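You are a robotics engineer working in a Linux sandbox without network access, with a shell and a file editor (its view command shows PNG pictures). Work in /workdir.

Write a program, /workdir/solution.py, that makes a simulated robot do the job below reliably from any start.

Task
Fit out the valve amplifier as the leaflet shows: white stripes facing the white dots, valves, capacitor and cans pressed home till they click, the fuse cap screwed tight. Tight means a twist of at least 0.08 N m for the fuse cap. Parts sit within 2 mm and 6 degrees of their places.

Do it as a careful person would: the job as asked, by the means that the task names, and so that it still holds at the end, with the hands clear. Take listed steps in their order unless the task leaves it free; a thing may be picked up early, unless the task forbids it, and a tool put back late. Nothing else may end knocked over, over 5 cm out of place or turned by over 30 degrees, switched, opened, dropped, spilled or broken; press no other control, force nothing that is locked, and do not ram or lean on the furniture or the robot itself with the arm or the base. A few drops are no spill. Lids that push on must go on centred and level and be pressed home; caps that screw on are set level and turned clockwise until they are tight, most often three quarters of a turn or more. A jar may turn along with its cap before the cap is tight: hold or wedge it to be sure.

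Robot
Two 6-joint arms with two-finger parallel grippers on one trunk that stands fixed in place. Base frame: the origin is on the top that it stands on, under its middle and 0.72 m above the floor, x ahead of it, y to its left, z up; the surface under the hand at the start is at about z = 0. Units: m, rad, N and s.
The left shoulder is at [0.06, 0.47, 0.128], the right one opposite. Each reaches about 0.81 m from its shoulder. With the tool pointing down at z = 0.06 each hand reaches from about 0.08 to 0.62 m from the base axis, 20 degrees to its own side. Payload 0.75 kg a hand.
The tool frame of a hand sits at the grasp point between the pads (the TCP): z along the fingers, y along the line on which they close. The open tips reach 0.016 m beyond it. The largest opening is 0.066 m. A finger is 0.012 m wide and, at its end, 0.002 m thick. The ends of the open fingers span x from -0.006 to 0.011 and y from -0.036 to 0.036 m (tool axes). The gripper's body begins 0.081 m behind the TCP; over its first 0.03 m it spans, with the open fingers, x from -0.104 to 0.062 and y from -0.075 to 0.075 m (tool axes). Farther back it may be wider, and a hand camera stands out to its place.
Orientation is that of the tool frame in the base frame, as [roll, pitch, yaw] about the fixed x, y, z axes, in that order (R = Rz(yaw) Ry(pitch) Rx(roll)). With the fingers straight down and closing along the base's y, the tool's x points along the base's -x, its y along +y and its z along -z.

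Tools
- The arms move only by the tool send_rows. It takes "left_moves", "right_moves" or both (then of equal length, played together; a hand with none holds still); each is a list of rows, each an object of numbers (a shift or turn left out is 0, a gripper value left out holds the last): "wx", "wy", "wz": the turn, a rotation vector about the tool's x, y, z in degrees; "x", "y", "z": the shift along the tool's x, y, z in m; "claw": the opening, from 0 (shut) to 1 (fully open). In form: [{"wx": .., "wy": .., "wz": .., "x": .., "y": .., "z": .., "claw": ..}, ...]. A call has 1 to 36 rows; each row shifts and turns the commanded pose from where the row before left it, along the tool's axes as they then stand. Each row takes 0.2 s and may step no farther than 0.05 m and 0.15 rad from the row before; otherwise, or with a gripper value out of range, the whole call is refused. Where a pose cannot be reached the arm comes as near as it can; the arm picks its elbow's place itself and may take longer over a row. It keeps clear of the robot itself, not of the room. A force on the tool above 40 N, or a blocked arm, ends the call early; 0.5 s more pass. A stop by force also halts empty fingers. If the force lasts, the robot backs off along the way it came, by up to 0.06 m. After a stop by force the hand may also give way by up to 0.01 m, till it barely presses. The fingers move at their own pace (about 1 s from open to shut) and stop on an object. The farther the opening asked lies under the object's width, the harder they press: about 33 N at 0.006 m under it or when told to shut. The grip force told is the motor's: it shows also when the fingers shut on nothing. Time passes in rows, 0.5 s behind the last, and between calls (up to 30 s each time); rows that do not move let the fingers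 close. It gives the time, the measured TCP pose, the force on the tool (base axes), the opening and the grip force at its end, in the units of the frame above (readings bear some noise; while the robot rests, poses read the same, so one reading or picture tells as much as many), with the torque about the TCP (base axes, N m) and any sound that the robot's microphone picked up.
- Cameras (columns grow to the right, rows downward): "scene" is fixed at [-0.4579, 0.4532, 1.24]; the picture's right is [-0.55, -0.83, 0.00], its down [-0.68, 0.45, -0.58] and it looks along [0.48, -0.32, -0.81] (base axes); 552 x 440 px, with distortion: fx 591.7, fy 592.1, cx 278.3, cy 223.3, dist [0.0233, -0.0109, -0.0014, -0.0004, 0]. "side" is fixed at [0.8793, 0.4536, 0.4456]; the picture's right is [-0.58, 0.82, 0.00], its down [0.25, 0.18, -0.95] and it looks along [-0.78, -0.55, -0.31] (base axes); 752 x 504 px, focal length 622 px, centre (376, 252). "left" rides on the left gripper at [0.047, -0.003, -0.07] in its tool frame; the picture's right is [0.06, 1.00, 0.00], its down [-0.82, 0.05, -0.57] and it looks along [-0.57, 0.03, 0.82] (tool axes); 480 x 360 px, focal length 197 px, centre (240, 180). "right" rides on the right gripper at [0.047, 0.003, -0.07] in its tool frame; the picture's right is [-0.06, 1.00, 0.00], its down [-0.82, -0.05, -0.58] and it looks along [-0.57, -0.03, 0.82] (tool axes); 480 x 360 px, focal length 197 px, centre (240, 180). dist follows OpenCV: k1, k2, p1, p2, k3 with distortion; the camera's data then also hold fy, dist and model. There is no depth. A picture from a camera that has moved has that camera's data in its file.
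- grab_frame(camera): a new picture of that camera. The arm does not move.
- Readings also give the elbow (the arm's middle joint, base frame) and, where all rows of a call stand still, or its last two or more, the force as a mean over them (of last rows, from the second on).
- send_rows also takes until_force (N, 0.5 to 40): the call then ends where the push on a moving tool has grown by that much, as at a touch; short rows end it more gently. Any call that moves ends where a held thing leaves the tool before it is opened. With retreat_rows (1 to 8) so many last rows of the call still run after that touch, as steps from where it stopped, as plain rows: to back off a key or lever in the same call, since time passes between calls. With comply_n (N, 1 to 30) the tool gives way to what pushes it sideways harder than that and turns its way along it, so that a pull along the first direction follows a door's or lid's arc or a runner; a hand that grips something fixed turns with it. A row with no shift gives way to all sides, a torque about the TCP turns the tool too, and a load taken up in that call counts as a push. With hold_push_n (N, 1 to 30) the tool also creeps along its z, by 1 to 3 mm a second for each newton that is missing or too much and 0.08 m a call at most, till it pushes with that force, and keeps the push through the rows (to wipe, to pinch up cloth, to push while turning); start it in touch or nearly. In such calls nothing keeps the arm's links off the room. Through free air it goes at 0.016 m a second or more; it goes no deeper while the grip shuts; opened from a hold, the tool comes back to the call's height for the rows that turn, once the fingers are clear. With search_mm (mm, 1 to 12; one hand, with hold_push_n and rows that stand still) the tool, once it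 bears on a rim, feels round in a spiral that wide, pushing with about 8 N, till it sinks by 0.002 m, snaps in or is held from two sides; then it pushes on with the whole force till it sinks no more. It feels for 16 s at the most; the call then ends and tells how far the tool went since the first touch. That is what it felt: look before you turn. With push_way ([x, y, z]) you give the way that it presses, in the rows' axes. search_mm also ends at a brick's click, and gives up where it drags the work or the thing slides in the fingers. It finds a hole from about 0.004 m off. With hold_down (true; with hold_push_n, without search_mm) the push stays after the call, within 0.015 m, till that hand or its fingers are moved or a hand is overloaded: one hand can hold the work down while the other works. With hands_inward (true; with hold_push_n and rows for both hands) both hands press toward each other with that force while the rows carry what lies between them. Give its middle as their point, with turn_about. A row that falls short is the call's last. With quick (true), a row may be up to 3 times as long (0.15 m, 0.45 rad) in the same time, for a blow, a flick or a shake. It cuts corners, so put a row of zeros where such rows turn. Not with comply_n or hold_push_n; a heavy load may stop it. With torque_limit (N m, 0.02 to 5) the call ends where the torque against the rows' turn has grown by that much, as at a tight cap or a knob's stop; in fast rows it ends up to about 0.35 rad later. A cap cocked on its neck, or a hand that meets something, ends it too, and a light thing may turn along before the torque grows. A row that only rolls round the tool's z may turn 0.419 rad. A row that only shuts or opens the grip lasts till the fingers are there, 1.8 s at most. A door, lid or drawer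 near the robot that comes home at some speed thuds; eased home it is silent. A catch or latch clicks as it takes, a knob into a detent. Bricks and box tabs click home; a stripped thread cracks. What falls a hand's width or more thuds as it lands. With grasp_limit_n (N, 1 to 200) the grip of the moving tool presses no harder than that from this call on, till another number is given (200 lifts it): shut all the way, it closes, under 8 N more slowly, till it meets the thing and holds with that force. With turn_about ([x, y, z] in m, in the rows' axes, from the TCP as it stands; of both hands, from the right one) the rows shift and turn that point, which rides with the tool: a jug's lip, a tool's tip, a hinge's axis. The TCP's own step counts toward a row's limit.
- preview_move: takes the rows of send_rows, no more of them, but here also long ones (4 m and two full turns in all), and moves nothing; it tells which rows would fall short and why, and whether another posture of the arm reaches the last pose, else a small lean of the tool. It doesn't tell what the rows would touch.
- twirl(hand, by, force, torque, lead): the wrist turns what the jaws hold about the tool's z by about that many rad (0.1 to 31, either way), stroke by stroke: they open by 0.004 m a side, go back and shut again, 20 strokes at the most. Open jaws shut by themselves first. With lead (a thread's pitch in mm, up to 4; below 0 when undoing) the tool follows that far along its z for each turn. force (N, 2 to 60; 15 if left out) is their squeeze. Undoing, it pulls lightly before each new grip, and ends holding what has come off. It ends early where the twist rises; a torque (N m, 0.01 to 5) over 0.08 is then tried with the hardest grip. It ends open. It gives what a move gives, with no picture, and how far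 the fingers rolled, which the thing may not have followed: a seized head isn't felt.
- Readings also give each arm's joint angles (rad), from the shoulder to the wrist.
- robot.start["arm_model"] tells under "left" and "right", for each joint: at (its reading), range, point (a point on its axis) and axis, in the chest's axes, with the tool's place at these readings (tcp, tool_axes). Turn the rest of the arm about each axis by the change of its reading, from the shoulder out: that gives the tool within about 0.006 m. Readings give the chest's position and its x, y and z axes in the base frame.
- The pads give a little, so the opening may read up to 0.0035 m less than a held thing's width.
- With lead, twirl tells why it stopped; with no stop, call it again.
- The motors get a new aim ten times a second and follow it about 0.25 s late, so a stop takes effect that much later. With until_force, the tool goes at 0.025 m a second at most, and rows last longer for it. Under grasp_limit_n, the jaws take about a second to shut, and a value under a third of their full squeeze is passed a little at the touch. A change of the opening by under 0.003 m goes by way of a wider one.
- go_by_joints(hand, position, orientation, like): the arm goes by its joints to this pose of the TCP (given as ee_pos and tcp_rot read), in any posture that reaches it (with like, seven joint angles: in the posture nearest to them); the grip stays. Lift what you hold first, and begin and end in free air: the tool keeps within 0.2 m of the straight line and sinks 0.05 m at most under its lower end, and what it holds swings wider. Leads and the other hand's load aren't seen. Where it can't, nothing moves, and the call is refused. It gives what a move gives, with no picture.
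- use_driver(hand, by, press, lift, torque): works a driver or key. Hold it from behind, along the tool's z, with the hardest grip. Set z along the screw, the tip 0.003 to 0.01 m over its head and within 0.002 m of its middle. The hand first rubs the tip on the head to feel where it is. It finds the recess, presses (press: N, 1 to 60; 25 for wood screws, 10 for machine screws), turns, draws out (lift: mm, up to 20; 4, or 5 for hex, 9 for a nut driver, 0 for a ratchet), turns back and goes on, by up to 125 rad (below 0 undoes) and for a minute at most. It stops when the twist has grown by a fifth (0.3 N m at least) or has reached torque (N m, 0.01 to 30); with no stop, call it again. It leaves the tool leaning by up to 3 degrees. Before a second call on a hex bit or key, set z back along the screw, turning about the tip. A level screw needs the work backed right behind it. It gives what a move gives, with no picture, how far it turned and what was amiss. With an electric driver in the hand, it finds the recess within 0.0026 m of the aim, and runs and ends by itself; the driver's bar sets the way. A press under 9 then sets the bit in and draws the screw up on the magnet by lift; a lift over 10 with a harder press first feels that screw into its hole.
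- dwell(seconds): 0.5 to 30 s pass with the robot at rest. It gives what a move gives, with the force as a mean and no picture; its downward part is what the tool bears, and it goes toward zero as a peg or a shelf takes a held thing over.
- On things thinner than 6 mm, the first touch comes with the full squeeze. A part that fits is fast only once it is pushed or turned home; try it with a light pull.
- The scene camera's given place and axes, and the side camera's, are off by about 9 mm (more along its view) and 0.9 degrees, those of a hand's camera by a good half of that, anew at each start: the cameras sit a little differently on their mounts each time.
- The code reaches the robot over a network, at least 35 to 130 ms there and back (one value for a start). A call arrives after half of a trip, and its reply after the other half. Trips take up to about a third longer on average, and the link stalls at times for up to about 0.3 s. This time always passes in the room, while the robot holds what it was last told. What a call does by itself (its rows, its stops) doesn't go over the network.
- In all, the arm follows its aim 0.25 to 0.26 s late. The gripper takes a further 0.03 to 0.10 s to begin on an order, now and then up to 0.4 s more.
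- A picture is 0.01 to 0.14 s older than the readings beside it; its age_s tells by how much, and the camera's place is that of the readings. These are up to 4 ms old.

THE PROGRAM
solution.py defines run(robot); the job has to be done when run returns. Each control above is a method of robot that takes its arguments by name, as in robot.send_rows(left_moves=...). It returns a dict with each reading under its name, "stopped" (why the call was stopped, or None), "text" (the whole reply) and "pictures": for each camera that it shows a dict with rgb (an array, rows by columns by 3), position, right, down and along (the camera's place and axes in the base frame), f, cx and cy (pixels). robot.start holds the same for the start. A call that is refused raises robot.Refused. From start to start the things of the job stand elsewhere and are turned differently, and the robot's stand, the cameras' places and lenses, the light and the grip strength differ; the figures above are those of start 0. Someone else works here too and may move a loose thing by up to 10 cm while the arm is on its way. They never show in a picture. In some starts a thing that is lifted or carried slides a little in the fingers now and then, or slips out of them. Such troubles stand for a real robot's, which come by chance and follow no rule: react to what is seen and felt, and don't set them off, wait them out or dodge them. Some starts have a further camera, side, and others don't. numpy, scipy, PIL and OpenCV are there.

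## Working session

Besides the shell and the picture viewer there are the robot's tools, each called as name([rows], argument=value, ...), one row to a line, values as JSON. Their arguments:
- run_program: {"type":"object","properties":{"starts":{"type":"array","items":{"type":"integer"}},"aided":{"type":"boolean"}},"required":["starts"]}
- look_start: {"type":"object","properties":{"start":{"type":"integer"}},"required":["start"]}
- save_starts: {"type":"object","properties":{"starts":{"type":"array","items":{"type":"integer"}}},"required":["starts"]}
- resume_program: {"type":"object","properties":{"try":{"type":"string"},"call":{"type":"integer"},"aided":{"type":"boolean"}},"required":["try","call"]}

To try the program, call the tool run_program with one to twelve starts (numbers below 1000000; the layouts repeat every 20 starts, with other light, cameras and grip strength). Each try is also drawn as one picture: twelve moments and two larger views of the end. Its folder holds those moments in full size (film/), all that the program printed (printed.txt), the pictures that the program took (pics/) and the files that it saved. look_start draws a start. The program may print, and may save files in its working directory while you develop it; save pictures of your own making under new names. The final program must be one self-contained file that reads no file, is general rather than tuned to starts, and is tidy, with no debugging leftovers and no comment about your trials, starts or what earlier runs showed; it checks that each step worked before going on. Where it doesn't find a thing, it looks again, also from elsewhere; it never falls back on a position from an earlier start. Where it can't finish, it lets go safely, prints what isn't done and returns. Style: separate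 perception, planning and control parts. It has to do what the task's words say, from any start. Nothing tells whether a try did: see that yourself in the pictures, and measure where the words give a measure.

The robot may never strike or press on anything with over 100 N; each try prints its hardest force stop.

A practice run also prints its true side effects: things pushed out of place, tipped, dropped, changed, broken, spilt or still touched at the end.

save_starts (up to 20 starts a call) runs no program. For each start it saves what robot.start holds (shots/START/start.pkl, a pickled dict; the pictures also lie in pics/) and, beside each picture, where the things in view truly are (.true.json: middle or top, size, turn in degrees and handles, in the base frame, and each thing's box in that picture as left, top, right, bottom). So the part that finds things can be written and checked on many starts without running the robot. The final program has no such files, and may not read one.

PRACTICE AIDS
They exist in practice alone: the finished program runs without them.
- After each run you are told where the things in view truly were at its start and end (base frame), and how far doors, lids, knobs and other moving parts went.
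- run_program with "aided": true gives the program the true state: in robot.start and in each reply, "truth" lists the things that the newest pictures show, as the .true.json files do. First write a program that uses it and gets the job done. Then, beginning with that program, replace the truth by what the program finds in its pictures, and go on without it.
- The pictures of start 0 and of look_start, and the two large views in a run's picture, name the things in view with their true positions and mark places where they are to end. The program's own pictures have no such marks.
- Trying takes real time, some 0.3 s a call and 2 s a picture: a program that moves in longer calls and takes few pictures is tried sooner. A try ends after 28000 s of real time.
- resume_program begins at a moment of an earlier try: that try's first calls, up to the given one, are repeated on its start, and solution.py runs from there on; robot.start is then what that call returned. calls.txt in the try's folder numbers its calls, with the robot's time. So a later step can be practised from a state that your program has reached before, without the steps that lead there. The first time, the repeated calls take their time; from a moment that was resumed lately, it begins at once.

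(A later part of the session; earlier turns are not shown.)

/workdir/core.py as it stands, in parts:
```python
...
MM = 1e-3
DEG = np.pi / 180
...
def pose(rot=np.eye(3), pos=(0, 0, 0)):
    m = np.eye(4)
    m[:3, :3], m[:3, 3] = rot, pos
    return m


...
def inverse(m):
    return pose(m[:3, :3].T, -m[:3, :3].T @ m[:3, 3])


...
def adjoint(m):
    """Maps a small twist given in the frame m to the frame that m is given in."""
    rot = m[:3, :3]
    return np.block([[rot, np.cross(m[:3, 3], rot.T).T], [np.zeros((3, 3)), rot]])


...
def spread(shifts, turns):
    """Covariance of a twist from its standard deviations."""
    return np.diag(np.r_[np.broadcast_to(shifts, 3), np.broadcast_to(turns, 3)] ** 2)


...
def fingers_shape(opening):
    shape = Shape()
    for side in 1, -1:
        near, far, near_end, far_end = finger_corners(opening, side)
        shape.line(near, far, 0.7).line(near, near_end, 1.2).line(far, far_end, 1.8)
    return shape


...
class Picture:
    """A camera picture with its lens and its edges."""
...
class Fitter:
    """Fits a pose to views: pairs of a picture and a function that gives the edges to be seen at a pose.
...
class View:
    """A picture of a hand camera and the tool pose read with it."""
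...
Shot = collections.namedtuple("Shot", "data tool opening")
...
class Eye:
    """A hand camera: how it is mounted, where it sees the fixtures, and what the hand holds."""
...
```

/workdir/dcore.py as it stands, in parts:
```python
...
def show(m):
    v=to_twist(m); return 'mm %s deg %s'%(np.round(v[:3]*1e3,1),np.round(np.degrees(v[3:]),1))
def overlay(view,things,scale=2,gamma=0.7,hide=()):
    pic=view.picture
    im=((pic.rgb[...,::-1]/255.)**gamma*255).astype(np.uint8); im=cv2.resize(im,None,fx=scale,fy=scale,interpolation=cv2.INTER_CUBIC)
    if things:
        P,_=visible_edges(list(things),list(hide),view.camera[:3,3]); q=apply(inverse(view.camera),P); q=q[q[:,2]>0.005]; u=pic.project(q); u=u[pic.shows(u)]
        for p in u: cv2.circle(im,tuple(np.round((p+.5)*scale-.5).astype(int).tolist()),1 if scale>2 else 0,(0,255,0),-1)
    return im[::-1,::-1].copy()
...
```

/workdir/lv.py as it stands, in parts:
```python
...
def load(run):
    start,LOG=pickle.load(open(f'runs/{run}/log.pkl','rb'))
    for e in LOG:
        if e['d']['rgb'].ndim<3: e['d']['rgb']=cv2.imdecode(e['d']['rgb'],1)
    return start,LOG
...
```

```bash
cd /workdir; cat src/60_arm.py src/70_hand.py
```

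```text
# ---------------------------------------------------------------------------
# Control: moving one arm by its readings.
# ---------------------------------------------------------------------------

class Trouble(Exception):
    """A step didn't go as it should."""


def rows_through(poses):
    """One row for each step from a pose to the next."""
    steps = [to_twist(inverse(a) @ b) for a, b in zip(poses, poses[1:])]
    return [dict(zip(("x", "y", "z", "wx", "wy", "wz"), np.r_[s[:3], s[3:] / DEG].tolist())) for s in steps]


def straight_rows(start, end, stride):
    """Rows that lead straight from one pose to another."""
    way = to_twist(inverse(start) @ end)
    count = int(np.ceil(max(norm(way[:3]) / stride, norm(way[3:]) / 0.14) - 1e-3))
    return rows_through([from_twist(way * k) for k in np.linspace(0, 1, count + 1)])


class Arm:
    """One arm, its latest readings and the sounds heard while it moved."""

    def __init__(self, robot, name):
        self.robot, self.name = robot, name
        self.workspace = Workspace(robot.start, name)
        self.sounds, self.shut = [], False
        self.lean = np.eye(3)  # turns the orientation that the motors tell into the true one
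        self._read(robot.start)

    def _read(self, reply):
        value = lambda key: np.array(reply[f"{self.name}_{key}"], float)
        self.tool = pose(self.lean @ Rotation.from_euler("xyz", value("tcp_rot")).as_matrix(), value("ee_pos"))
        self.opening, self.push = float(value("gripper_width")), value("wrist_force")[2]
        self.stopped = reply.get("stopped")
        self._listen(reply)

    def _listen(self, reply):
        self.sounds += re.findall("[a-z]+", str(reply.get("heard") or ""))

    def level(self, up):
        """Corrects the readings, by which a level thing was seen with that normal. Returns the correction."""
        at = shift(*self.tool[:3, 3])
        correction = at @ turn(*np.cross(up, (0, 0, 1))) @ inverse(at)
        self.lean, self.tool = correction[:3, :3] @ self.lean, correction @ self.tool
        return correction

    def grab(self):
        reply = self.robot.grab_frame(camera=self.name)
        self._listen(reply)
        return reply["pictures"][self.name]

    def send(self, rows, **options):
        try:
            self._read(self.robot.send_rows(**{self.name + "_moves": rows}, **options))
        except self.robot.Refused as refusal:
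            raise Trouble(f"the {self.name} arm refused a move: {refusal}") from None
        if "claw" in rows[0]:
            self.shut = rows[0]["claw"] == 0

    def _told(self, where):
        """A pose as the motors would tell it."""
        return pose(self.lean.T @ where[:3, :3], where[:3, 3])

    def _path(self, targets):
        return [self._told(self.tool)] + [self.workspace.drawn_in(self._told(target)) for target in targets]

    def reaches(self, *targets):
        """Whether the arm could go through the targets without meeting its stops or the robot's body."""
        try:
            reply = self.robot.preview_move(**{self.name + "_moves": rows_through(self._path(targets))})
        except self.robot.Refused:
            return False
        return "fall short" not in reply["text"]

    def move(self, *targets, stride=0.03, opening=None):
        """Goes from the pose read through the targets, resting a moment at each."""
        path = self._path(targets)
        rows = [row for a, b in zip(path, path[1:]) for row in straight_rows(a, b, stride) + [{}]]
        if opening is not None:
            rows[0]["claw"] = min(opening / OPENING, 1.0)
        for k in range(0, len(rows), 36):
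            self.send(rows[k:k + 36])
            if self.stopped:
                raise Trouble(self.stopped)
        error = to_twist(inverse(self._told(self.tool)) @ path[-1])
        if norm(error[:3]) > 35 * MM or norm(error[3:]) > 15 * DEG:
            raise Trouble(f"the {self.name} arm doesn't get where it is sent")

    def settle(self, target, sideways, vertical, tries, stride=0.015):
        """Moves and corrects till the reading is near the target; soft joints stop short at first."""
        for _ in range(tries):
            error = to_twist(inverse(self.tool) @ target)
            level = abs(error[2]) < vertical
            if level and norm(error[:2]) < sideways and norm(error[3:]) < 1.2 * DEG:
                return
            self.move(target @ shift(z=-error[2] * level), stride=stride)

    def feed(self, target, rim):
        """Comes down to the target in short steps, each of which takes out the sideways error.

        The tool passes the height rim over the target only when it is well centred. It stops early
        at a click or when it is held up.
        """
        lag = 0.0  # how far the command has gone on without the tool
        for step in range(30):
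            error, height = to_twist(inverse(self.tool) @ target), self.tool[2, 3]
            if error[2] < 0 or "snap" in self.sounds or lag > 18 * MM or (lag > 5 * MM and self.push > 20):
                return
            down = 3 * MM
            if error[2] > rim and norm(error[:2]) > 0.8 * MM and step < 10:
                down = np.clip(error[2] - rim - 2 * MM, 0, down)
            self.move(target @ shift(z=down - error[2]))
            lag = max(lag + down - (height - self.tool[2, 3]), 0)

    def draw(self, start, height):
        """Lifts straight up from a pose, in short steps till the joints' slack is taken up."""
        for _ in range(8):
            risen = to_twist(inverse(start) @ self.tool)
            if -risen[2] > 4 * MM and norm(risen[:2]) < 1 * MM or -risen[2] > 12 * MM:
                break
            self.move(start @ shift(z=risen[2] - 3 * MM))
        self.move(start @ shift(z=-height), stride=0.015)

    def rise(self, target):
        """Goes up after a descent, first taking up the joints' slack, which would swing the tool inward."""
        slack = shift(*self.workspace.outward(self.tool) * 2.5 * MM + (0, 0, 6 * MM))
        self.move(slack @ self.tool, slack @ target, stride=0.012)

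    def grip(self, opening):
        self.send([{"claw": min(opening / OPENING, 1.0)}])
        if self.shut:
            self.send([{}])

    def _bear(self, rows, force, **options):
        down = self.tool[:3, :3].T @ self.lean @ (0, 0, -1)
        self.send(rows, hold_push_n=force, push_way=down.tolist(), **options)

    def press(self, force):
        """Pushes down till the tool sinks no more."""
        for _ in range(6):
            height = self.tool[2, 3]
            self._bear([{}] * 8, force)
            if height - self.tool[2, 3] < 1 * MM or "snap" in self.sounds:
                return

    def seek(self, force):
        """Pushes down, feeling round for the hole if the load lands on its rim."""
        self._bear([{}] * 8, force, search_mm=4)

    def roll(self, angle, step, **options):
        """Turns the tool about its axis; positive is clockwise from above."""
        count = min(int(np.ceil(abs(angle) / step)), 35)
        self.send([{"wz": angle / count / DEG} for _ in range(count)] + [{}], **options)


# ---------------------------------------------------------------------------
# Control: what a hand can do by sight and touch.
# ---------------------------------------------------------------------------

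class Hand:
    """An arm with its camera. Each skill checks its outcome and raises Trouble if that is amiss."""

    STROKE = 75 * DEG  # how far the hand turns to either side when it screws
    FUMBLES = 2        # after so many setbacks with one grasp the part is stood down and taken anew

    def __init__(self, robot, name, chassis, boards):
        self.arm = Arm(robot, name)
        self.eye = Eye(self.arm, robot.start["pictures"][name], [chassis, *boards.values()])
        self.chassis, self.board, self.side = chassis, boards[name], 1 if name == "left" else -1
        self.album = []    # shots of the survey, to tell later what has changed
        self.fumbles = 0   # setbacks with the present grasp

    @property
    def load(self):
        return self.eye.parts[0] if self.eye.parts else None

    # Moving about

    def travel(self, end, opening=None):
        self.arm.move(*route(self.eye, self.arm.tool, end), end, opening=None if self.load else opening)

    def rest(self):
        """Makes room for the other hand."""
        home = pointing_down(0.25, 0.3 * self.side, 0.21)
        if norm((home - self.arm.tool)[:3, 3]) > 40 * MM:
            self.travel(home)

    def recover(self):
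        """Gets clear after a setback, keeping hold of the load if it is still in the fingers."""
        if self.load:
            self.fumbles += 1
            self.arm.grip(0)
            if self.arm.opening < 2 * MM:
                self.load.lose(*self.eye.ground(self.arm.tool[:3, 3]))
        elif self.arm.shut and self.arm.opening > 2 * MM:
            self.arm.grip(self.arm.opening + 15 * MM)
        if self.arm.tool[2, 3] < 0.19:
            self.arm.rise(shift(z=min(0.07, 0.2 - self.arm.tool[2, 3])) @ self.arm.tool)

    # Looking

    def views(self, x, y):
        """Looks down on a spot from one pose after another."""
        for where in survey_poses(x, y):
            self.travel(shift(z=30 * MM if self.load else 0) @ where, opening=OPENING)
            yield self.eye.look()

    def survey(self):
        """Calibrates the camera on the fingers, then finds the chassis and this side's board."""
        album = []
        for where, opening in zip(survey_poses(0.28, 0.28 * self.side), np.array([66, 30, 48, 22, 57]) * MM):
            self.travel(where, opening)
            self.arm.grip(opening)
            self.eye.look()
            album.append(self.eye.shot)
            if len(album) >= 3 and self.eye.calibrate(album) > 0.55:
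                break
        else:
            raise Trouble(f"the {self.arm.name} camera doesn't show the fingers")
        for fixture in self.chassis, self.board:
            self.find(fixture)
            album.append(self.eye.shot)
        self.album = album

    def find(self, fixture):
        """Looks for a fixture unless its place is known: where it was last seen, else on its side."""
        if self.eye.knows(fixture):
            return
        x, y = (0.21, 0.0) if fixture is self.chassis else (0.24, 0.27 * self.side)
        if fixture.pose is not None:
            x, y = fixture.pose[:2, 3]
        if fixture is self.chassis:
            y = y / 2 + 0.06 * self.side
        if not any(self.eye.find(fixture, view) for view in self.views(min(x + 0.05, 0.3), y)):
            raise Trouble(f"the {fixture.name} can't be found")

    def lookouts(self, spot):
        """Views of a spot: from over it, then as in the survey with what has changed since, then from around."""
        around = self.views(min(spot[0] + 0.03, 0.32), spot[1])
        yield next(around)
        for shot in sorted(self.album, key=lambda shot: norm(shot.tool[:3, 3] - spot - (30 * MM, 0, 0))):
            self.travel(shot.tool, shot.opening)
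            self.arm.settle(shot.tool, 2 * MM, 3 * MM, 3)
            view = self.eye.look()
            view.changed = view.picture.changes(Picture(shot.data))
            yield view
        yield from around

    def hints(self, part):
        """Points at which a lost part may be, and whether fallen; first its place on its board."""
        last = self.eye.where(part)[:3, 3]
        if part.host is part.board:
            yield apply(self.eye.layout()[part.board], part.home[:3, 3]), False
        for view in self.lookouts(last):
            for hint in self.eye.spot(part, self.follow(part.host, view), 0.22)[:3]:
                yield hint.middle, hint.fallen

    def inspect(self, part, fallen):
        """Looks closely at the place where a lost part is thought to be; True if it stands or lies there."""
        self.find(part.host)
        above = shift(z=part.kind.height + 45 * MM) @ pointing_down(*self.eye.where(part)[:3, 3])
        self.travel(lifted_clear(self.eye, above, part), gape(part) + 15 * MM)
        view = self.eye.look()
        self.eye.follow(part.host, view)
        if not fallen and self.eye.check_standing(part, view, support=0.5):
            part.put(part.host, part.place)
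        else:
            for seen in self.eye.spot(part, view, part.kind.height / 3)[:1]:
                if seen.evidence > max(0.25 * part.kind.height / MM, 12):
                    part.put(seen.host, seen.place, seen.fallen)
        return not part.lost and not self.eye.clashes(part)

    def search(self, part):
        """Follows up each hint at a lost part; if none is right, the next search begins elsewhere."""
        self.find(part.host)
        last, tried = (part.host, part.place), []
        for point, fallen in self.hints(part):
            if all(norm(point - other) > 6 * MM for other in tried):
                tried.append(point)
                part.lose(*self.eye.ground(point))
                if self.inspect(part, fallen):
                    return
                part.lose(*last)
        part.lose(*((self.chassis, shift(z=DECK * MM)) if part.host is part.board else (part.board, part.home)))
        raise Trouble(f"the {part.kind.name} can't be found")

    def follow(self, fixture, view):
        if not self.eye.follow(fixture, view):
            fixture.moves += 1
            raise Trouble(f"the {fixture.name} isn't where it was")
        return view

    def look_at(self, part):
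        """Measures a part's place. Whether a fallen one is still there is left to the fingers to tell."""
        view = self.eye.look()
        if part.fallen:
            self.eye.follow(part.host, view)
            self.eye.check_loose(part, view)
            return view
        self.follow(part.host, view)
        if not part.seat and not self.eye.check_standing(part, view):
            part.lose(part.host, part.place)
            raise Trouble(f"the {part.kind.name} isn't where it was")
        return view

    def look_at_load(self, seat):
        self.check_load(self.follow(seat.host, self.eye.look()), strict=seat.hold is not None)

    def check_load(self, view, strict=True):
        """Measures how the load sits in the fingers. To be fitted it has to sit well; to be stood down, not."""
        part = self.load
        self.feel(part)
        seen = self.eye.check_held(part, view)
        if seen and part.kind.striped and not part.fallen:
            self.eye.check_stripe(part, view)
        if strict and not seen:
            raise Trouble(f"the {part.kind.name} doesn't sit in the fingers as it did")
        if strict and part.place[2, 3] > grasp(part.kind)[2, 3] + 7 * MM:
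            self.fumbles = self.FUMBLES
            raise Trouble(f"the {part.kind.name} has slid down in the fingers")

    def feel(self, part, slack=0.5):
        """Checks that the fingers' opening suits the part, which may be too narrow by a share of its width."""
        if not part.kind.width * (1 - slack) - 1.5 * MM < self.arm.opening < 2 * part.kind.radius + 2 * MM:
            raise Trouble(f"the {part.kind.name} isn't in the fingers")

    # Taking hold

    def over(self, part, hold, height=0.0):
        """The tool's pose that far back from a grasp on a part."""
        return self.eye.where(part) @ hold @ shift(z=-height)

    def hover(self, part, hold):
        """Goes over a part with open fingers and looks at it."""
        self.find(part.host)
        self.travel(lifted_clear(self.eye, self.over(part, hold, clearing(part.kind) + 18 * MM), part), gape(part))
        return self.look_at(part)

    def face_stripe(self, valve):
        """Turns a valve's frame to its stripe, looking from all round if need be."""
        for side in np.array([0, -45, 45, 115, 180, -115]) * DEG:
            back = shift(x=0 if valve.stripe_seen else 30 * MM)
            self.eye.check_stripe(valve, self.hover(valve, grasp(valve.kind, side) @ back))
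            if valve.stripe_seen:
                return
        valve.place = valve.place @ turn(z=80 * DEG)  # held in the hand, it shows another side each time

    def check_room(self, part, hold):
        if headroom(self.eye, self.over(part, hold), part) < -12 * MM:
            raise Trouble(f"the hand has no room round the {part.kind.name}")

    def descend(self, part, hold):
        self.check_room(part, hold)
        self.arm.settle(self.over(part, hold, clearing(part.kind)), 3 * MM, 12 * MM, 3, stride=0.03)
        self.arm.move(self.over(part, hold, 2 * MM), stride=0.015)

    def close_on(self, part, hold):
        self.look_at(part)
        self.arm.settle(self.over(part, hold), 1.1 * MM, 2 * MM, 5)
        self.arm.grip(0)
        self.feel(part, slack=0.1)

    def lift(self, part, place):
        """Lifts a gripped part, which sits at that place in the tool's frame."""
        origin = self.eye.where(part) @ inverse(place)
        part.put(self.eye, place, part.fallen)
        self.arm.draw(origin, 50 * MM)
        self.check_load(self.eye.look(), strict=not part.fallen)

    def pick(self, part):
        hold, yaws = grasp(part.kind), np.array([0, -30, 30, -60, 60, -90, 90]) * DEG
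        if part.kind.striped:
            self.face_stripe(part)
        else:
            self.hover(part, hold)
        choice = choose_grasp(self.eye, part, [grasp(part.kind, yaw) for yaw in yaws])
        part.place = part.place @ turn(z=yaws[choice])
        part.stripe_seen = False  # to be read again in the hand, as closing fingers may roll a valve
        self.descend(part, hold)
        self.close_on(part, hold)
        self.fumbles = 0
        place = inverse(self.arm.tool) @ self.eye.where(part)
        self.lift(part, shift(y=-apply(place, (0, 0, part.kind.grip))[1]) @ place)

    def yaw(self, part):
        """How far the tool is turned from the plain grasp on a standing part."""
        return heading(inverse(self.eye.where(part)) @ self.arm.tool @ inverse(grasp(part.kind)))

    def let_go(self, part):
        self.arm.grip(part.kind.width + 15 * MM)
        self.arm.rise(self.over(part, grasp(part.kind, self.yaw(part)), clearing(part.kind) + 3 * MM))

    # Standing a fallen part up again

    def gather(self, part):
        """Picks up a part that lies on its side."""
        grasps = grasps_across(part.kind)
        choice = choose_grasp(self.eye, part, grasps)
        hold, height = grasps[choice], part.kind.radius + 12 * MM
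        part.lost = True  # till it is in the fingers, as they may push it away
        self.check_room(part, hold)
        self.hover(part, hold)
        self.arm.settle(self.over(part, hold, height), 2 * MM, 4 * MM, 3)
        self.look_at(part)
        self.arm.feed(self.over(part, hold), height - 6 * MM)
        self.arm.grip(0)
        self.feel(part, slack=0.25)
        self.fumbles = 0 if choice < 3 else self.FUMBLES  # with its top not free it is first laid in the open
        self.lift(part, inverse(hold))

    def lay_down(self):
        tool = self.eye.layout()[self.board] @ laying_place(self.load.kind, self.side) @ inverse(self.load.place)
        self.travel(shift(z=40 * MM) @ tool)
        self.arm.settle(shift(z=5 * MM) @ tool, 4 * MM, 4 * MM, 3)
        self.arm.press(2)
        self.load.lose(*self.eye.ground(tool[:3, 3]))
        self.back_off()

    def back_off(self):
        self.arm.grip(self.arm.opening + 20 * MM)
        self.arm.move(self.arm.tool @ shift(z=-70 * MM), stride=0.015)

    def offer(self):
        """Holds a fallen part out. Returns its place on the chassis' frame, turned for the other hand's grasp."""
        tool, yaw = meeting_poses(self.side)
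        self.travel(tool)
        self.check_load(self.eye.look(), strict=False)
        where, across = self.eye.where(self.load), self.arm.tool[:3, 1]
        where = from_axes([across, np.cross(where[:3, 2], across), where[:3, 2]], where[:3, 3])
        return inverse(self.eye.layout()[self.chassis]) @ where @ turn(z=yaw)

    def accept(self, part):
        """Takes a part by its top out of the other hand."""
        hold = grasp(part.kind)
        self.travel(self.over(part, hold, clearing(part.kind) + 25 * MM), gape(part) + 6 * MM)
        for height, play in (clearing(part.kind), 8 * MM), (4 * MM, 3 * MM), (0, 2 * MM):
            if not self.eye.check_loose(part, self.eye.look(), play):
                raise Trouble(f"the {part.kind.name} doesn't show in the other hand")
            self.arm.settle(self.over(part, hold, height), 1.5 * MM, 2 * MM, 4)
        self.arm.grip(0)
        self.feel(part, slack=0.15)
        part.put(self.eye, inverse(hold))
        self.fumbles = self.FUMBLES  # to be stood down and taken anew

    # Fitting

    def seating(self, seat, height):
        """The tool's pose that holds the load that height above a seat."""
        return self.eye.where(seat) @ shift(z=height) @ inverse(self.load.place)

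    def offset(self, seat):
        """The load's pose in the frame of a seat."""
        return inverse(self.eye.where(seat)) @ self.eye.where(self.load)

    def carry(self, seat):
        """Brings the load over a seat, looking before it comes down; to the back row it goes from the front."""
        self.find(seat.host)
        front = 70 * MM if seat.hold and seat.place[1, 3] > 0 else 0
        end = shift(*self.eye.where(seat)[:3, 1] * -front) @ self.seating(seat, seat.gates[0] + 22 * MM)
        self.arm.move(*route(self.eye, self.arm.tool, end))
        self.look_at_load(seat)
        if front:
            self.travel(self.seating(seat, seat.gates[0] + 22 * MM))

    def insert(self, seat):
        """Threads the load through the seat's gates and pushes it home."""
        part, clicks = self.load, seat.hold == "click"
        stops = [*seat.gates[:-1] - 3 * MM, -3 * MM if clicks else 2 * MM]
        for gate, stop in zip(seat.gates, stops):
            self.arm.settle(self.seating(seat, gate + 10 * MM), 2 * MM, 4 * MM, 3)
            self.look_at_load(seat)
            if seat.hold and part.kind.striped and not part.stripe_seen:
                raise Trouble(f"the stripe of the {seat.label} can't be seen")
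            self.arm.feed(self.seating(seat, stop), gate - stop)
        if not clicks:
            self.arm.press(seat.push)
        if seat.gates[-1] > 5 * MM and self.offset(seat)[2, 3] > 4 * MM:
            self.arm.seek(seat.push)
        self.look_at_load(seat)
        if self.offset(seat)[2, 3] > (5 if seat.hold else 8) * MM:
            raise Trouble(f"the {seat.label} doesn't go in")
        if clicks:
            self.confirm_click(seat)

    def confirm_click(self, seat):
        if "snap" not in self.arm.sounds:
            self.arm.press(seat.push + 6)
            self.look_at_load(seat)
        offset = self.offset(seat)
        if "snap" not in self.arm.sounds or "pop" in self.arm.sounds:
            raise Trouble(f"the {seat.label} didn't click home cleanly")
        if norm(offset[:2, 2]) > 4 * DEG:
            raise Trouble(f"the {seat.label} sits askew")
        if seat.kind.striped and abs(heading(offset)) > 4 * DEG:
            raise Trouble(f"the stripe of the {seat.label} is off its dot")

    def screw(self, cap):
        """Turns the gripped cap clockwise, stroke by stroke, till two strokes in a row find it tight."""
        tight = False
        for _ in range(14):
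            angle, step, limit = (50 * DEG, 0.1, 0.14) if tight else (self.yaw(cap) + self.STROKE, 0.2, 0.12)
            self.arm.roll(angle, step, torque_limit=limit, hold_push_n=3)
            stopped = "torque" in (self.arm.stopped or "")
            self.feel(cap, slack=0.1)
            if tight and stopped:
                return
            tight = stopped
            self.arm.grip(CAP.width + 12 * MM)
            self.arm.roll(self.yaw(cap) - self.STROKE, 0.4)
            self.close_on(cap, grasp(CAP, self.STROKE))
        raise Trouble("the fuse cap doesn't get tight")

    def deliver(self, seat):
        """Puts the load into a seat, makes it fast there and lets go."""
        part = self.load
        self.carry(seat)
        self.insert(seat)
        offset = self.offset(seat)
        stray = (0, 0) if seat.hold else offset[:2, 3]
        part.put(seat.host, seat.place @ flat(*stray, heading(offset)))
        if seat.hold in ("click", "thread"):
            part.seat = seat
            if seat.hold == "thread":
                self.screw(part)
            part.fast = True
        self.let_go(part)
        if seat.hold == "bore":
            self.look_at(part)
            part.seat, part.fast = seat, True

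    def refasten(self, part):
        """Takes hold of a part in its seat and presses it home or screws it tight."""
        hold = grasp(part.kind, self.STROKE if part.seat.hold == "thread" else 0.0)
        self.hover(part, hold)
        self.descend(part, hold)
        self.close_on(part, hold)
        if part.seat.hold == "thread":
            self.screw(part)
        else:
            self.arm.press(part.seat.push + 2)
        part.fast = True
        self.let_go(part)
```

```bash
cd /workdir; cat src/80_job.py src/90_run.py; cat instr.py tail.py dbg.py lv.py build.sh; python3 lv.py 043_start19 0 1 2 3 4 5 6 7 -c 4
```

```text
# ---------------------------------------------------------------------------
# The job: the leaflet's steps in their order, taken up again after each setback.
# ---------------------------------------------------------------------------

class Job:
    """Fits out the amplifier."""

    PATIENCE = 8  # setbacks in a row

    def __init__(self, robot):
        self.chassis = Fixture("chassis", chassis_shape(), DECK)
        boards = {"left": Fixture("large board", large_board_shape(), BOARD, LARGE_BOARD_KIT),
                  "right": Fixture("small board", small_board_shape(), BOARD, SMALL_BOARD_KIT, LEAFLET_ROOM)}
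        self.parts = [part for board in boards.values() for part in board.parts]
        self.seats = leaflet(self.chassis)
        self.hands = [Hand(robot, name, self.chassis, boards) for name in ("right", "left")]
        self.active = self.hands[1]
        self.breakage = False  # whether something was heard to break

    def undone(self):
        return [seat for seat in self.seats if not any(part.seat is seat and part.fast for part in self.parts)]

    def part_for(self, seat):
        """The part that is in the seat already, else the spare one that has come farthest."""
        parts = [part for part in self.parts if part.kind is seat.kind and part.seat in (seat, None)]
        return max(parts, key=lambda part: (part.seat is seat, part is self.active.load, part.host is self.chassis))

    def stretch(self, hand, thing):
        return hand.arm.workspace.stretch(hand.eye.where(thing)[:3, 3] + (0, 0, thing.kind.height + 30 * MM))

    def hands_for(self, thing, limit):
        """The hands that reach a part or a seat, the nearer one first; at least one."""
        nearer, other = sorted(self.hands, key=lambda hand: self.stretch(hand, thing))
        return [nearer, other] if self.stretch(other, thing) < limit else [nearer]

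    def waiting_place(self, taker):
        """A free spot for the active hand's load, within easy reach of the hand that is to take it on."""
        eye, load = self.active.eye, self.active.load

        def free(spot):
            at = eye.where(spot)[:2, 3]
            return norm(at) > 0.11 and all(
                norm(eye.where(part)[:2, 3] - at) > part.kind.radius + load.kind.radius + 15 * MM
                for part in self.parts if part is not load and not part.lost)

        strain = lambda spot: max(self.stretch(self.active, spot), self.stretch(taker, spot), 0.93)
        return min(waiting_places(load, self.chassis), key=lambda spot: (not free(spot), strain(spot)))

    def other(self, hand):
        return self.hands[hand is self.hands[0]]

    def use(self, hand):
        """Gives a hand the turn, with the other one out of its way."""
        self.other(hand).rest()
        self.active = hand
        return hand

    def hand_over(self):
        """Passes a fallen part from the active hand to the other, which gets it the right way up."""
        giver, taker, part = self.active, self.other(self.active), self.active.load
        offered, held = self.use(giver).offer(), part.place
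        part.put(self.chassis, offered)
        try:
            taker.accept(part)
        except Trouble:
            part.put(giver.eye, held, fallen=True)
            taker.back_off()
            raise
        self.active = taker
        giver.back_off()

    def stand_down(self, taker):
        hand = self.use(self.active)
        if hand.load.fallen:
            hand.lay_down()
        else:
            hand.deliver(self.waiting_place(taker))

    def advance(self, seat):
        """Takes the next action on the way to filling a seat."""
        for hand in self.hands:
            if not hand.album:
                return self.use(hand).survey()
        hand, part, fitters = self.active, self.part_for(seat), self.hands_for(seat, Workspace.EASY)
        good_hold = hand.load is part and hand.fumbles < hand.FUMBLES
        if good_hold and part.fallen:
            self.hand_over()
        elif good_hold and hand in fitters:
            self.use(hand).deliver(seat)
        elif hand.load:
            self.stand_down(hand if hand in fitters else fitters[0])
        elif part.seat:
            self.use(fitters[0]).refasten(part)
        elif part.lost:
            self.use(self.hands_for(part, 0)[0]).search(part)
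        elif part.fallen:
            self.use(self.hands_for(part, 0)[0]).gather(part)
        else:
            takers = self.hands_for(part, Workspace.FULL)
            self.use(next((hand for hand in takers if hand in fitters), takers[0])).pick(part)

    def heed_sounds(self, seat):
        """Notes a crash. After a pop, the topmost part at that seat is loose and has to be pressed again."""
        sounds = [sound for hand in self.hands for sound in hand.arm.sounds]
        self.breakage |= "crash" in sounds
        if "pop" in sounds:
            stack = [part for part in self.parts if part.seat and norm((part.place - seat.place)[:2, 3]) < 10 * MM]
            if stack:
                max(stack, key=lambda part: self.seats.index(part.seat)).fast = False
        for hand in self.hands:
            hand.arm.sounds.clear()

    def work(self):
        setbacks, fewest, shaken = 0, len(self.seats), False
        for _ in range(200):
            undone = self.undone()
            if len(undone) < fewest:
                setbacks, fewest = 0, len(undone)
            if not undone or setbacks >= self.PATIENCE or self.breakage and self.part_for(undone[0]).lost:
                return
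            try:
                if shaken:
                    self.active.recover()
                else:
                    self.advance(undone[0])
                shaken = False
            except Trouble as trouble:
                print(f"Setback: {trouble}.")
                setbacks, shaken = setbacks + 1, True
            self.heed_sounds(undone[0])

    def withdraw(self):
        """Stands down whatever is still held and takes the hand clear."""
        hand = self.active
        for _ in range(3):
            try:
                hand.recover()
                if hand.load:
                    self.stand_down(hand)
                return self.use(hand).rest()
            except Trouble as trouble:
                print(f"Setback: {trouble}.")
        with contextlib.suppress(Trouble):
            if hand.load:
                hand.arm.press(4)
                hand.arm.grip(hand.arm.opening + 15 * MM)
                hand.arm.rise(shift(z=0.08) @ hand.arm.tool)


def run(robot):
    job = Job(robot)
    job.work()
    job.withdraw()
    undone = [seat.label for seat in job.undone()]
    print("Not fitted: " + ", ".join(undone) + "." if undone else "The amplifier is fitted out.")
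LOG=[]; STATE={'t':0,'things':[]}; OUT=[]
def log(*a): OUT.append(' '.join(str(x) for x in a))
def note_truth(truth):
    known=STATE['things']
    for name in set(t['name'] for t in truth):
        new=[t for t in truth if t['name']==name]; old=[t for t in known if t['name']==name]
        if STATE.get('first',True): known+=new; continue
        pairs=sorted([(np.linalg.norm(np.array(a['centre'])-b['centre']),i,j) for i,a in enumerate(new) for j,b in enumerate(old)])
        ui,uj=set(),set()
        for d,i,j in pairs:
            if i in ui or j in uj: continue
            ui.add(i); uj.add(j); a,b=new[i],old[j]
            if d>0.0025 or abs(a['tilt']-b['tilt'])>1 or abs(wrap((a['yaw']-b['yaw'])*DEG))>2.5*DEG:
                log('        T',name,a['centre'],'yaw',a['yaw'],'tilt',a['tilt'],'(%.0f mm)'%(d*1e3)); b.update(a)
        known+=[a for i,a in enumerate(new) if i not in ui]
    STATE['first']=False
def instrument(robot):
    if robot.start.get('truth'): note_truth(robot.start['truth'])
    def wrap_(cls,name,after):
        f=getattr(cls,name)
        def g(self,*a,**k):
            out=f(self,*a,**k); after(self,out,*a,**k); return out
        setattr(cls,name,g)
    def before(cls,name,fn):
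        if not hasattr(cls,name): return
        f=getattr(cls,name)
        def g(self,*a,**k):
            fn(self,*a,**k); return f(self,*a,**k)
        setattr(cls,name,g)
    def read(self,out,reply):
        self.reply=reply; STATE['t']=reply['clock']; STATE['n']=STATE.get('n',0)+1
        if reply['stopped'] or reply.get('heard'): log('   ! t%.0f'%reply['clock'],self.name,(reply['stopped'] or '').replace('; the commanded pose is now the measured one','')[:150],'heard:',reply.get('heard'),'F',reply[self.name+'_wrist_force'],'Tz',reply[self.name+'_torque'][2],'w %.1f'%(self.opening*1e3),'p',reply[self.name+'_ee_pos'])
    wrap_(Arm,'_read',read)
    grab=robot.grab_frame
    def grab2(camera):
        r=grab(camera=camera)
        if r.get('truth'): note_truth(r['truth'])
        STATE['truth']=r.get('truth'); return r
    robot.grab_frame=grab2
    def grabbed(self,out): STATE['d']=out; STATE['k']=len(LOG); LOG.append(dict(h=self.name,d=dict(out,rgb=cv2.imencode('.png',out['rgb'])[1]),r={k:v for k,v in self.reply.items() if k not in('pictures','text')},mount=[h.eye.mount for h in STATE['hands'] if h.arm is self][0],tool=self.tool,tag=STATE.get('tag'),kind=None,truth=STATE['truth']))
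    wrap_(Arm,'grab',grabbed)
    wrap_(Eye,'calibrate',lambda s,o,*a: log('calib %.2f'%o,show(inverse(s.given_mount)@s.mount)))
    def ff(s,f,F,v,g,c):
        log('  [%d] t%.0f %s %.2f/%d %s'%(STATE['k'],STATE['t'],F.name,f.support,f.count,show(inverse(g)@f.pose)))
        if f.support>LOG[-1].get('support',0): LOG[-1].update(track=f.pose,F=F.name,parts=[(p.kind.name,p.place) for p in F.parts],support=f.support)
    wrap_(Eye,'_fit_fixture',ff)
    def fp(s,f,p,v,g,c):
        log('      %s %s %.2f/%d %s'%(p.kind.name,'held' if p.host is s else 'stands',f.support,f.count,show(inverse(g)@f.pose))); LOG[-1].update(fallen=p.fallen,kind=p.kind.name,part=f.pose,held=p.host is s,psupport=f.support)
    wrap_(Eye,'_fit_part',fp)
    hr=globals()['choose_grasp']
    def hr2(eye,part,G):
        o=hr(eye,part,G); r=headroom(eye,eye.where(part)@G[o],part)
        if o or r<0: log('      GRASP',o,'room %.0f'%(r*1e3))
        return o
    globals()['choose_grasp']=hr2
    lc=globals()['lifted_clear']
    def lc2(eye,tool,part):
        o=lc(eye,tool,part)
        if o[2,3]>tool[2,3]: log('      RAISED %.0f'%((o-tool)[2,3]*1e3))
        return o
    globals()['lifted_clear']=lc2
    fs=globals()['find_stripe']
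    def fs2(*a):
        o=fs(*a); log('      stripe %.1f (%.2f)'%(o[0]/DEG,o[1])); return o
    globals()['find_stripe']=fs2
    def sp(s,o,p,v,ext):
        log('  [%d] spot %s ext %.0f'%(STATE['k'],p.kind.name,ext*1e3))
        for g in o[:4]: log('        sighting ev %.0f sup %.2f'%(g.evidence,g.support),np.round(g.middle,3),g.host.name,'fallen' if g.fallen else 'upright',np.round((s.layout()[g.host]@g.place)[:3,2],2))
        LOG[-1].update(spot=p.kind.name,extent=ext,last=s.where(p),layout={f.name:w for f,w in s.layout().items()},host=p.host.name,standing=[(q.kind.name,q.host.name,q.place) for q in STATE['job'].parts if not q.lost and isinstance(q.host,Fixture)])
        if o: LOG[-1].update(kind=p.kind.name,part=s.layout()[o[0].host]@o[0].place,fallen=o[0].fallen)
    wrap_(Eye,'spot',sp)
    for n in ('pick','carry','insert','screw','let_go','search','refasten','recover','gather','lay_down','offer','accept','back_off'):
        before(Hand,n,lambda s,p=None,*a,n=n,**k: (STATE.update(tag=n),log('== t%.0f'%STATE['t'],s.arm.name,n,getattr(p,'label',None) or p and p.kind.name),STATE.update(seat=p) if n=='carry' else 0))
    def sk(tag):
        def f(s,*a):
            for hand in STATE['hands']:
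                if s in (hand.arm,hand) and hand.load and STATE.get('seat'): log('      foot',tag,'t%.0f'%STATE['t'],show(hand.offset(STATE['seat'])))
        return f
    before(Arm,'seek',sk('>seek')); wrap_(Arm,'seek',sk('seek>')); before(Arm,'press',sk('>press')); wrap_(Arm,'press',sk('press>'))
    wrap_(Hand,'insert',sk('end'))
    before(Arm,'feed',lambda s,*a: (STATE.update(feed=1),sk('>feed')(s))); wrap_(Arm,'feed',lambda s,o,*a: (STATE.update(feed=0),sk('feed>')(s)))
    def stepped(s,o,*a,**k):
        if STATE.get('feed'):
            hand=[h for h in STATE['hands'] if h.arm is s][0]
            if hand.load and STATE.get('seat'): log('         step',np.round(to_twist(hand.offset(STATE['seat']))[:3]*1e3,1),'F',s.reply[s.name+'_wrist_force'])
    wrap_(Arm,'move',stepped)
    wrap_(Eye,'_track',lambda s,o,F,v,f: LOG[-1].update(track=F.pose,tool=v.tool))
    wrap_(Job,'__init__',lambda s,o,*a: STATE.update(hands=s.hands,job=s))
    init=Trouble.__init__
    def ti(self,*a): init(self,*a); log('TROUBLE t%.0f'%STATE['t'],a[0])
    Trouble.__init__=ti
def dump(robot):
    pickle.dump((robot.start,LOG),open('log.pkl','wb')); open('log.txt','w').write('\n'.join(OUT)+'\n')
plain_run=run
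def run(robot):
    instrument(robot)
    try: plain_run(robot)
    finally:
        robot.grab_frame(camera='scene'); dump(robot)
# ---- development helpers -------------------------------------------------
import pickle, time
np.set_printoptions(suppress=True)
def wrap(angle): return (angle + np.pi) % (2 * np.pi) - np.pi
def show(m):
    v=to_twist(m); return 'mm %s deg %s'%(np.round(v[:3]*1e3,1),np.round(np.degrees(v[3:]),1))
def overlay(view,things,scale=2,gamma=0.7,hide=()):
    pic=view.picture
    im=((pic.rgb[...,::-1]/255.)**gamma*255).astype(np.uint8); im=cv2.resize(im,None,fx=scale,fy=scale,interpolation=cv2.INTER_CUBIC)
    if things:
        P,_=visible_edges(list(things),list(hide),view.camera[:3,3]); q=apply(inverse(view.camera),P); q=q[q[:,2]>0.005]; u=pic.project(q); u=u[pic.shows(u)]
        for p in u: cv2.circle(im,tuple(np.round((p+.5)*scale-.5).astype(int).tolist()),1 if scale>2 else 0,(0,255,0),-1)
    return im[::-1,::-1].copy()
def truth_pose(truth,name):
    t=[t for t in truth if name in t['name']][0]; return flat(t['centre'][0],t['centre'][1],np.radians(t['yaw']))
def down(x,y,z,yaw=0,pitch=0):
    return shift(x,y,z)@turn(z=yaw*DEG)@turn(y=pitch*DEG)@turn(y=np.pi)
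# view logged pictures with overlays: python3 lv.py RUN k1 k2 ... [-s scale] [-c cols] [--crop l t r b]
import sys,argparse
from dcore import *
ap=argparse.ArgumentParser(); ap.add_argument('run'); ap.add_argument('ks',type=int,nargs='+'); ap.add_argument('-s',type=float,default=1); ap.add_argument('-c',type=int,default=3); ap.add_argument('--crop',type=int,nargs=4); ap.add_argument('-n',action='store_true'); ap.add_argument('-o',default='v/a.png')
def load(run):
    start,LOG=pickle.load(open(f'runs/{run}/log.pkl','rb'))
    for e in LOG:
        if e['d']['rgb'].ndim<3: e['d']['rgb']=cv2.imdecode(e['d']['rgb'],1)
    return start,LOG
KINDS={k.name:k for k in (RECTIFIER,OUTPUT,CAPACITOR,FUSE,CAP,PREAMP,CAN)}
SHAPES={'chassis':chassis_shape(),'large board':large_board_shape(),'small board':small_board_shape()}
def tool_of(e):
    if 'tool' in e: return e['tool']
    h=e['h']; return pose(Rotation.from_euler('xyz',e['r'][h+'_tcp_rot']).as_matrix(),e['r'][h+'_ee_pos'])
def view_of(e):
    eye=Eye.__new__(Eye); eye.mount=e['mount']; return eye.view(e['d'],tool_of(e),e['r'][e['h']+'_gripper_width'])
if __name__=='__main__':
    a=ap.parse_args(); start,LOG=load(a.run); ims=[]
    for k in a.ks:
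        e=LOG[k]; v=view_of(e); things=[]
        if 'track' in e and not a.n: things=[(SHAPES[e['F']],e['track'])]
        if e.get('kind') and not a.n: things.append((KINDS[e['kind']].side_shape if e.get('fallen') else KINDS[e['kind']].shape,e['part']))
        im=overlay(v,things,scale=3)
        if a.crop: l,t,r,b=[3*x for x in a.crop]; im=im[t:b,l:r]
        im=cv2.resize(im,None,fx=a.s/3,fy=a.s/3,interpolation=cv2.INTER_AREA); cv2.putText(im,str(k),(3,14),0,0.5,(0,255,255),1); ims.append(im)
    while len(ims)%a.c and len(ims)>a.c: ims.append(ims[0]*0)
    cv2.imwrite(a.o,np.vstack([np.hstack(ims[i:i+a.c]) for i in range(0,len(ims),a.c)]))
#!/bin/bash
cd /workdir; cat src/*.py > core.py; cat core.py dbg.py > dcore.py; cat dcore.py "$@" > solution.py
```

View /workdir/v/a.png

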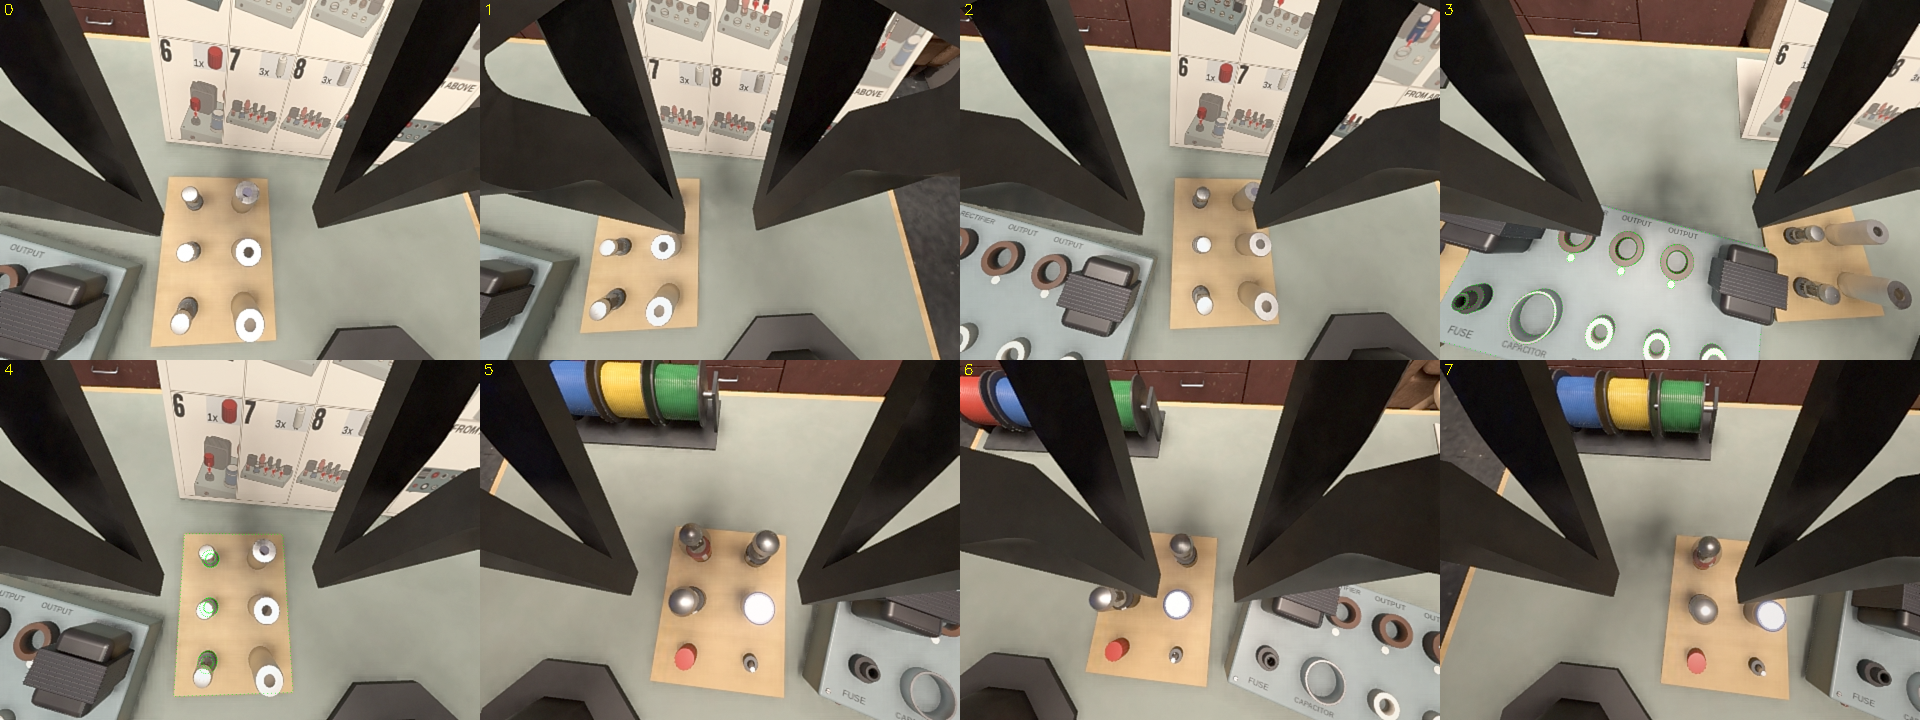

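```bash
cd /workdir; cat > cal3.py <<'E'
import sys
from lv import *
def shots_of(LOG,h,n=3):
    return [Shot(e['d'],e['tool'],e['r'][h+'_gripper_width']) for e in LOG if e['h']==h][:n]
def eye_of(start,h):
    class A: pass
    a=A(); a.tool=pose(Rotation.from_euler('xyz',start[h+'_tcp_rot']).as_matrix(),start[h+'_ee_pos'])
    return Eye(a,start['pictures'][h],[])
def cal(eye,shots,sm,sd,starts=6):
    lever = adjoint(eye.given_mount)
    covariance = lever @ spread(sm * MM, sd * DEG) @ lever.T
    views = []
    for data, _, opening in shots:
        floor = int(0.4 * np.median(data["rgb"][20:120]))
        shape = fingers_shape(opening)
        views.append((Picture(dict(data, rgb=np.maximum(data["rgb"], floor))), lambda where, shape=shape: (shape.points, shape.tangents)))
    fit = Fitter(views, inverse(eye.given_mount), covariance).fit(starts)
    eye.mount = inverse(fit.pose)
    return fit.support
if __name__=='__main__':
    start,LOG=load(sys.argv[1]); h=sys.argv[2]
    eye=eye_of(start,h); S=shots_of(LOG,h)
    print({k:v for k,v in S[0].data.items() if k!='rgb'})
    ims=[]
    for sm,sd in (4.5,.4),(8,.4),(8,1),(12,1),(8,2):
        t=time.time(); s=cal(eye,S,sm,sd); print(sm,sd,'%.2f'%s,show(inverse(eye.given_mount)@eye.mount),'%.1fs'%(time.time()-t))
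        v=View(Picture(S[0].data),np.eye(4),eye.mount); ims.append(overlay(v,[(fingers_shape(S[0].opening),np.eye(4))],scale=3)[:800])
    cv2.imwrite('v/a.png',np.vstack([ims[0],ims[2]]))
E
python3 cal3.py 043_start19 left
```

```text
{'position': array([0.258 , 0.2802, 0.3104]), 'right': array([-0.0569,  0.9982,  0.0154]), 'down': array([0.9646, 0.051 , 0.259 ]), 'along': array([ 0.2578,  0.0296, -0.9657]), 'f': 197.2, 'cx': 240.0, 'cy': 180.0, 'age_s': 0.027}
4.5 0.4 0.24 mm [-2.9  7.9 17. ] deg [-0.2  0.5  0.9] 0.3s
8 0.4 0.27 mm [-2.4  7.7 16.7] deg [-0.   0.1  1. ] 0.3s
8 1 0.25 mm [-3.1  8.4 17.2] deg [0.3 0.6 1.2] 0.3s
12 1 0.31 mm [-1.5  8.8 16.9] deg [ 0.8 -0.7  1.7] 0.3s
8 2 0.29 mm [-2.  10.5 17.4] deg [ 2.1 -0.5  2.2] 0.3s
```

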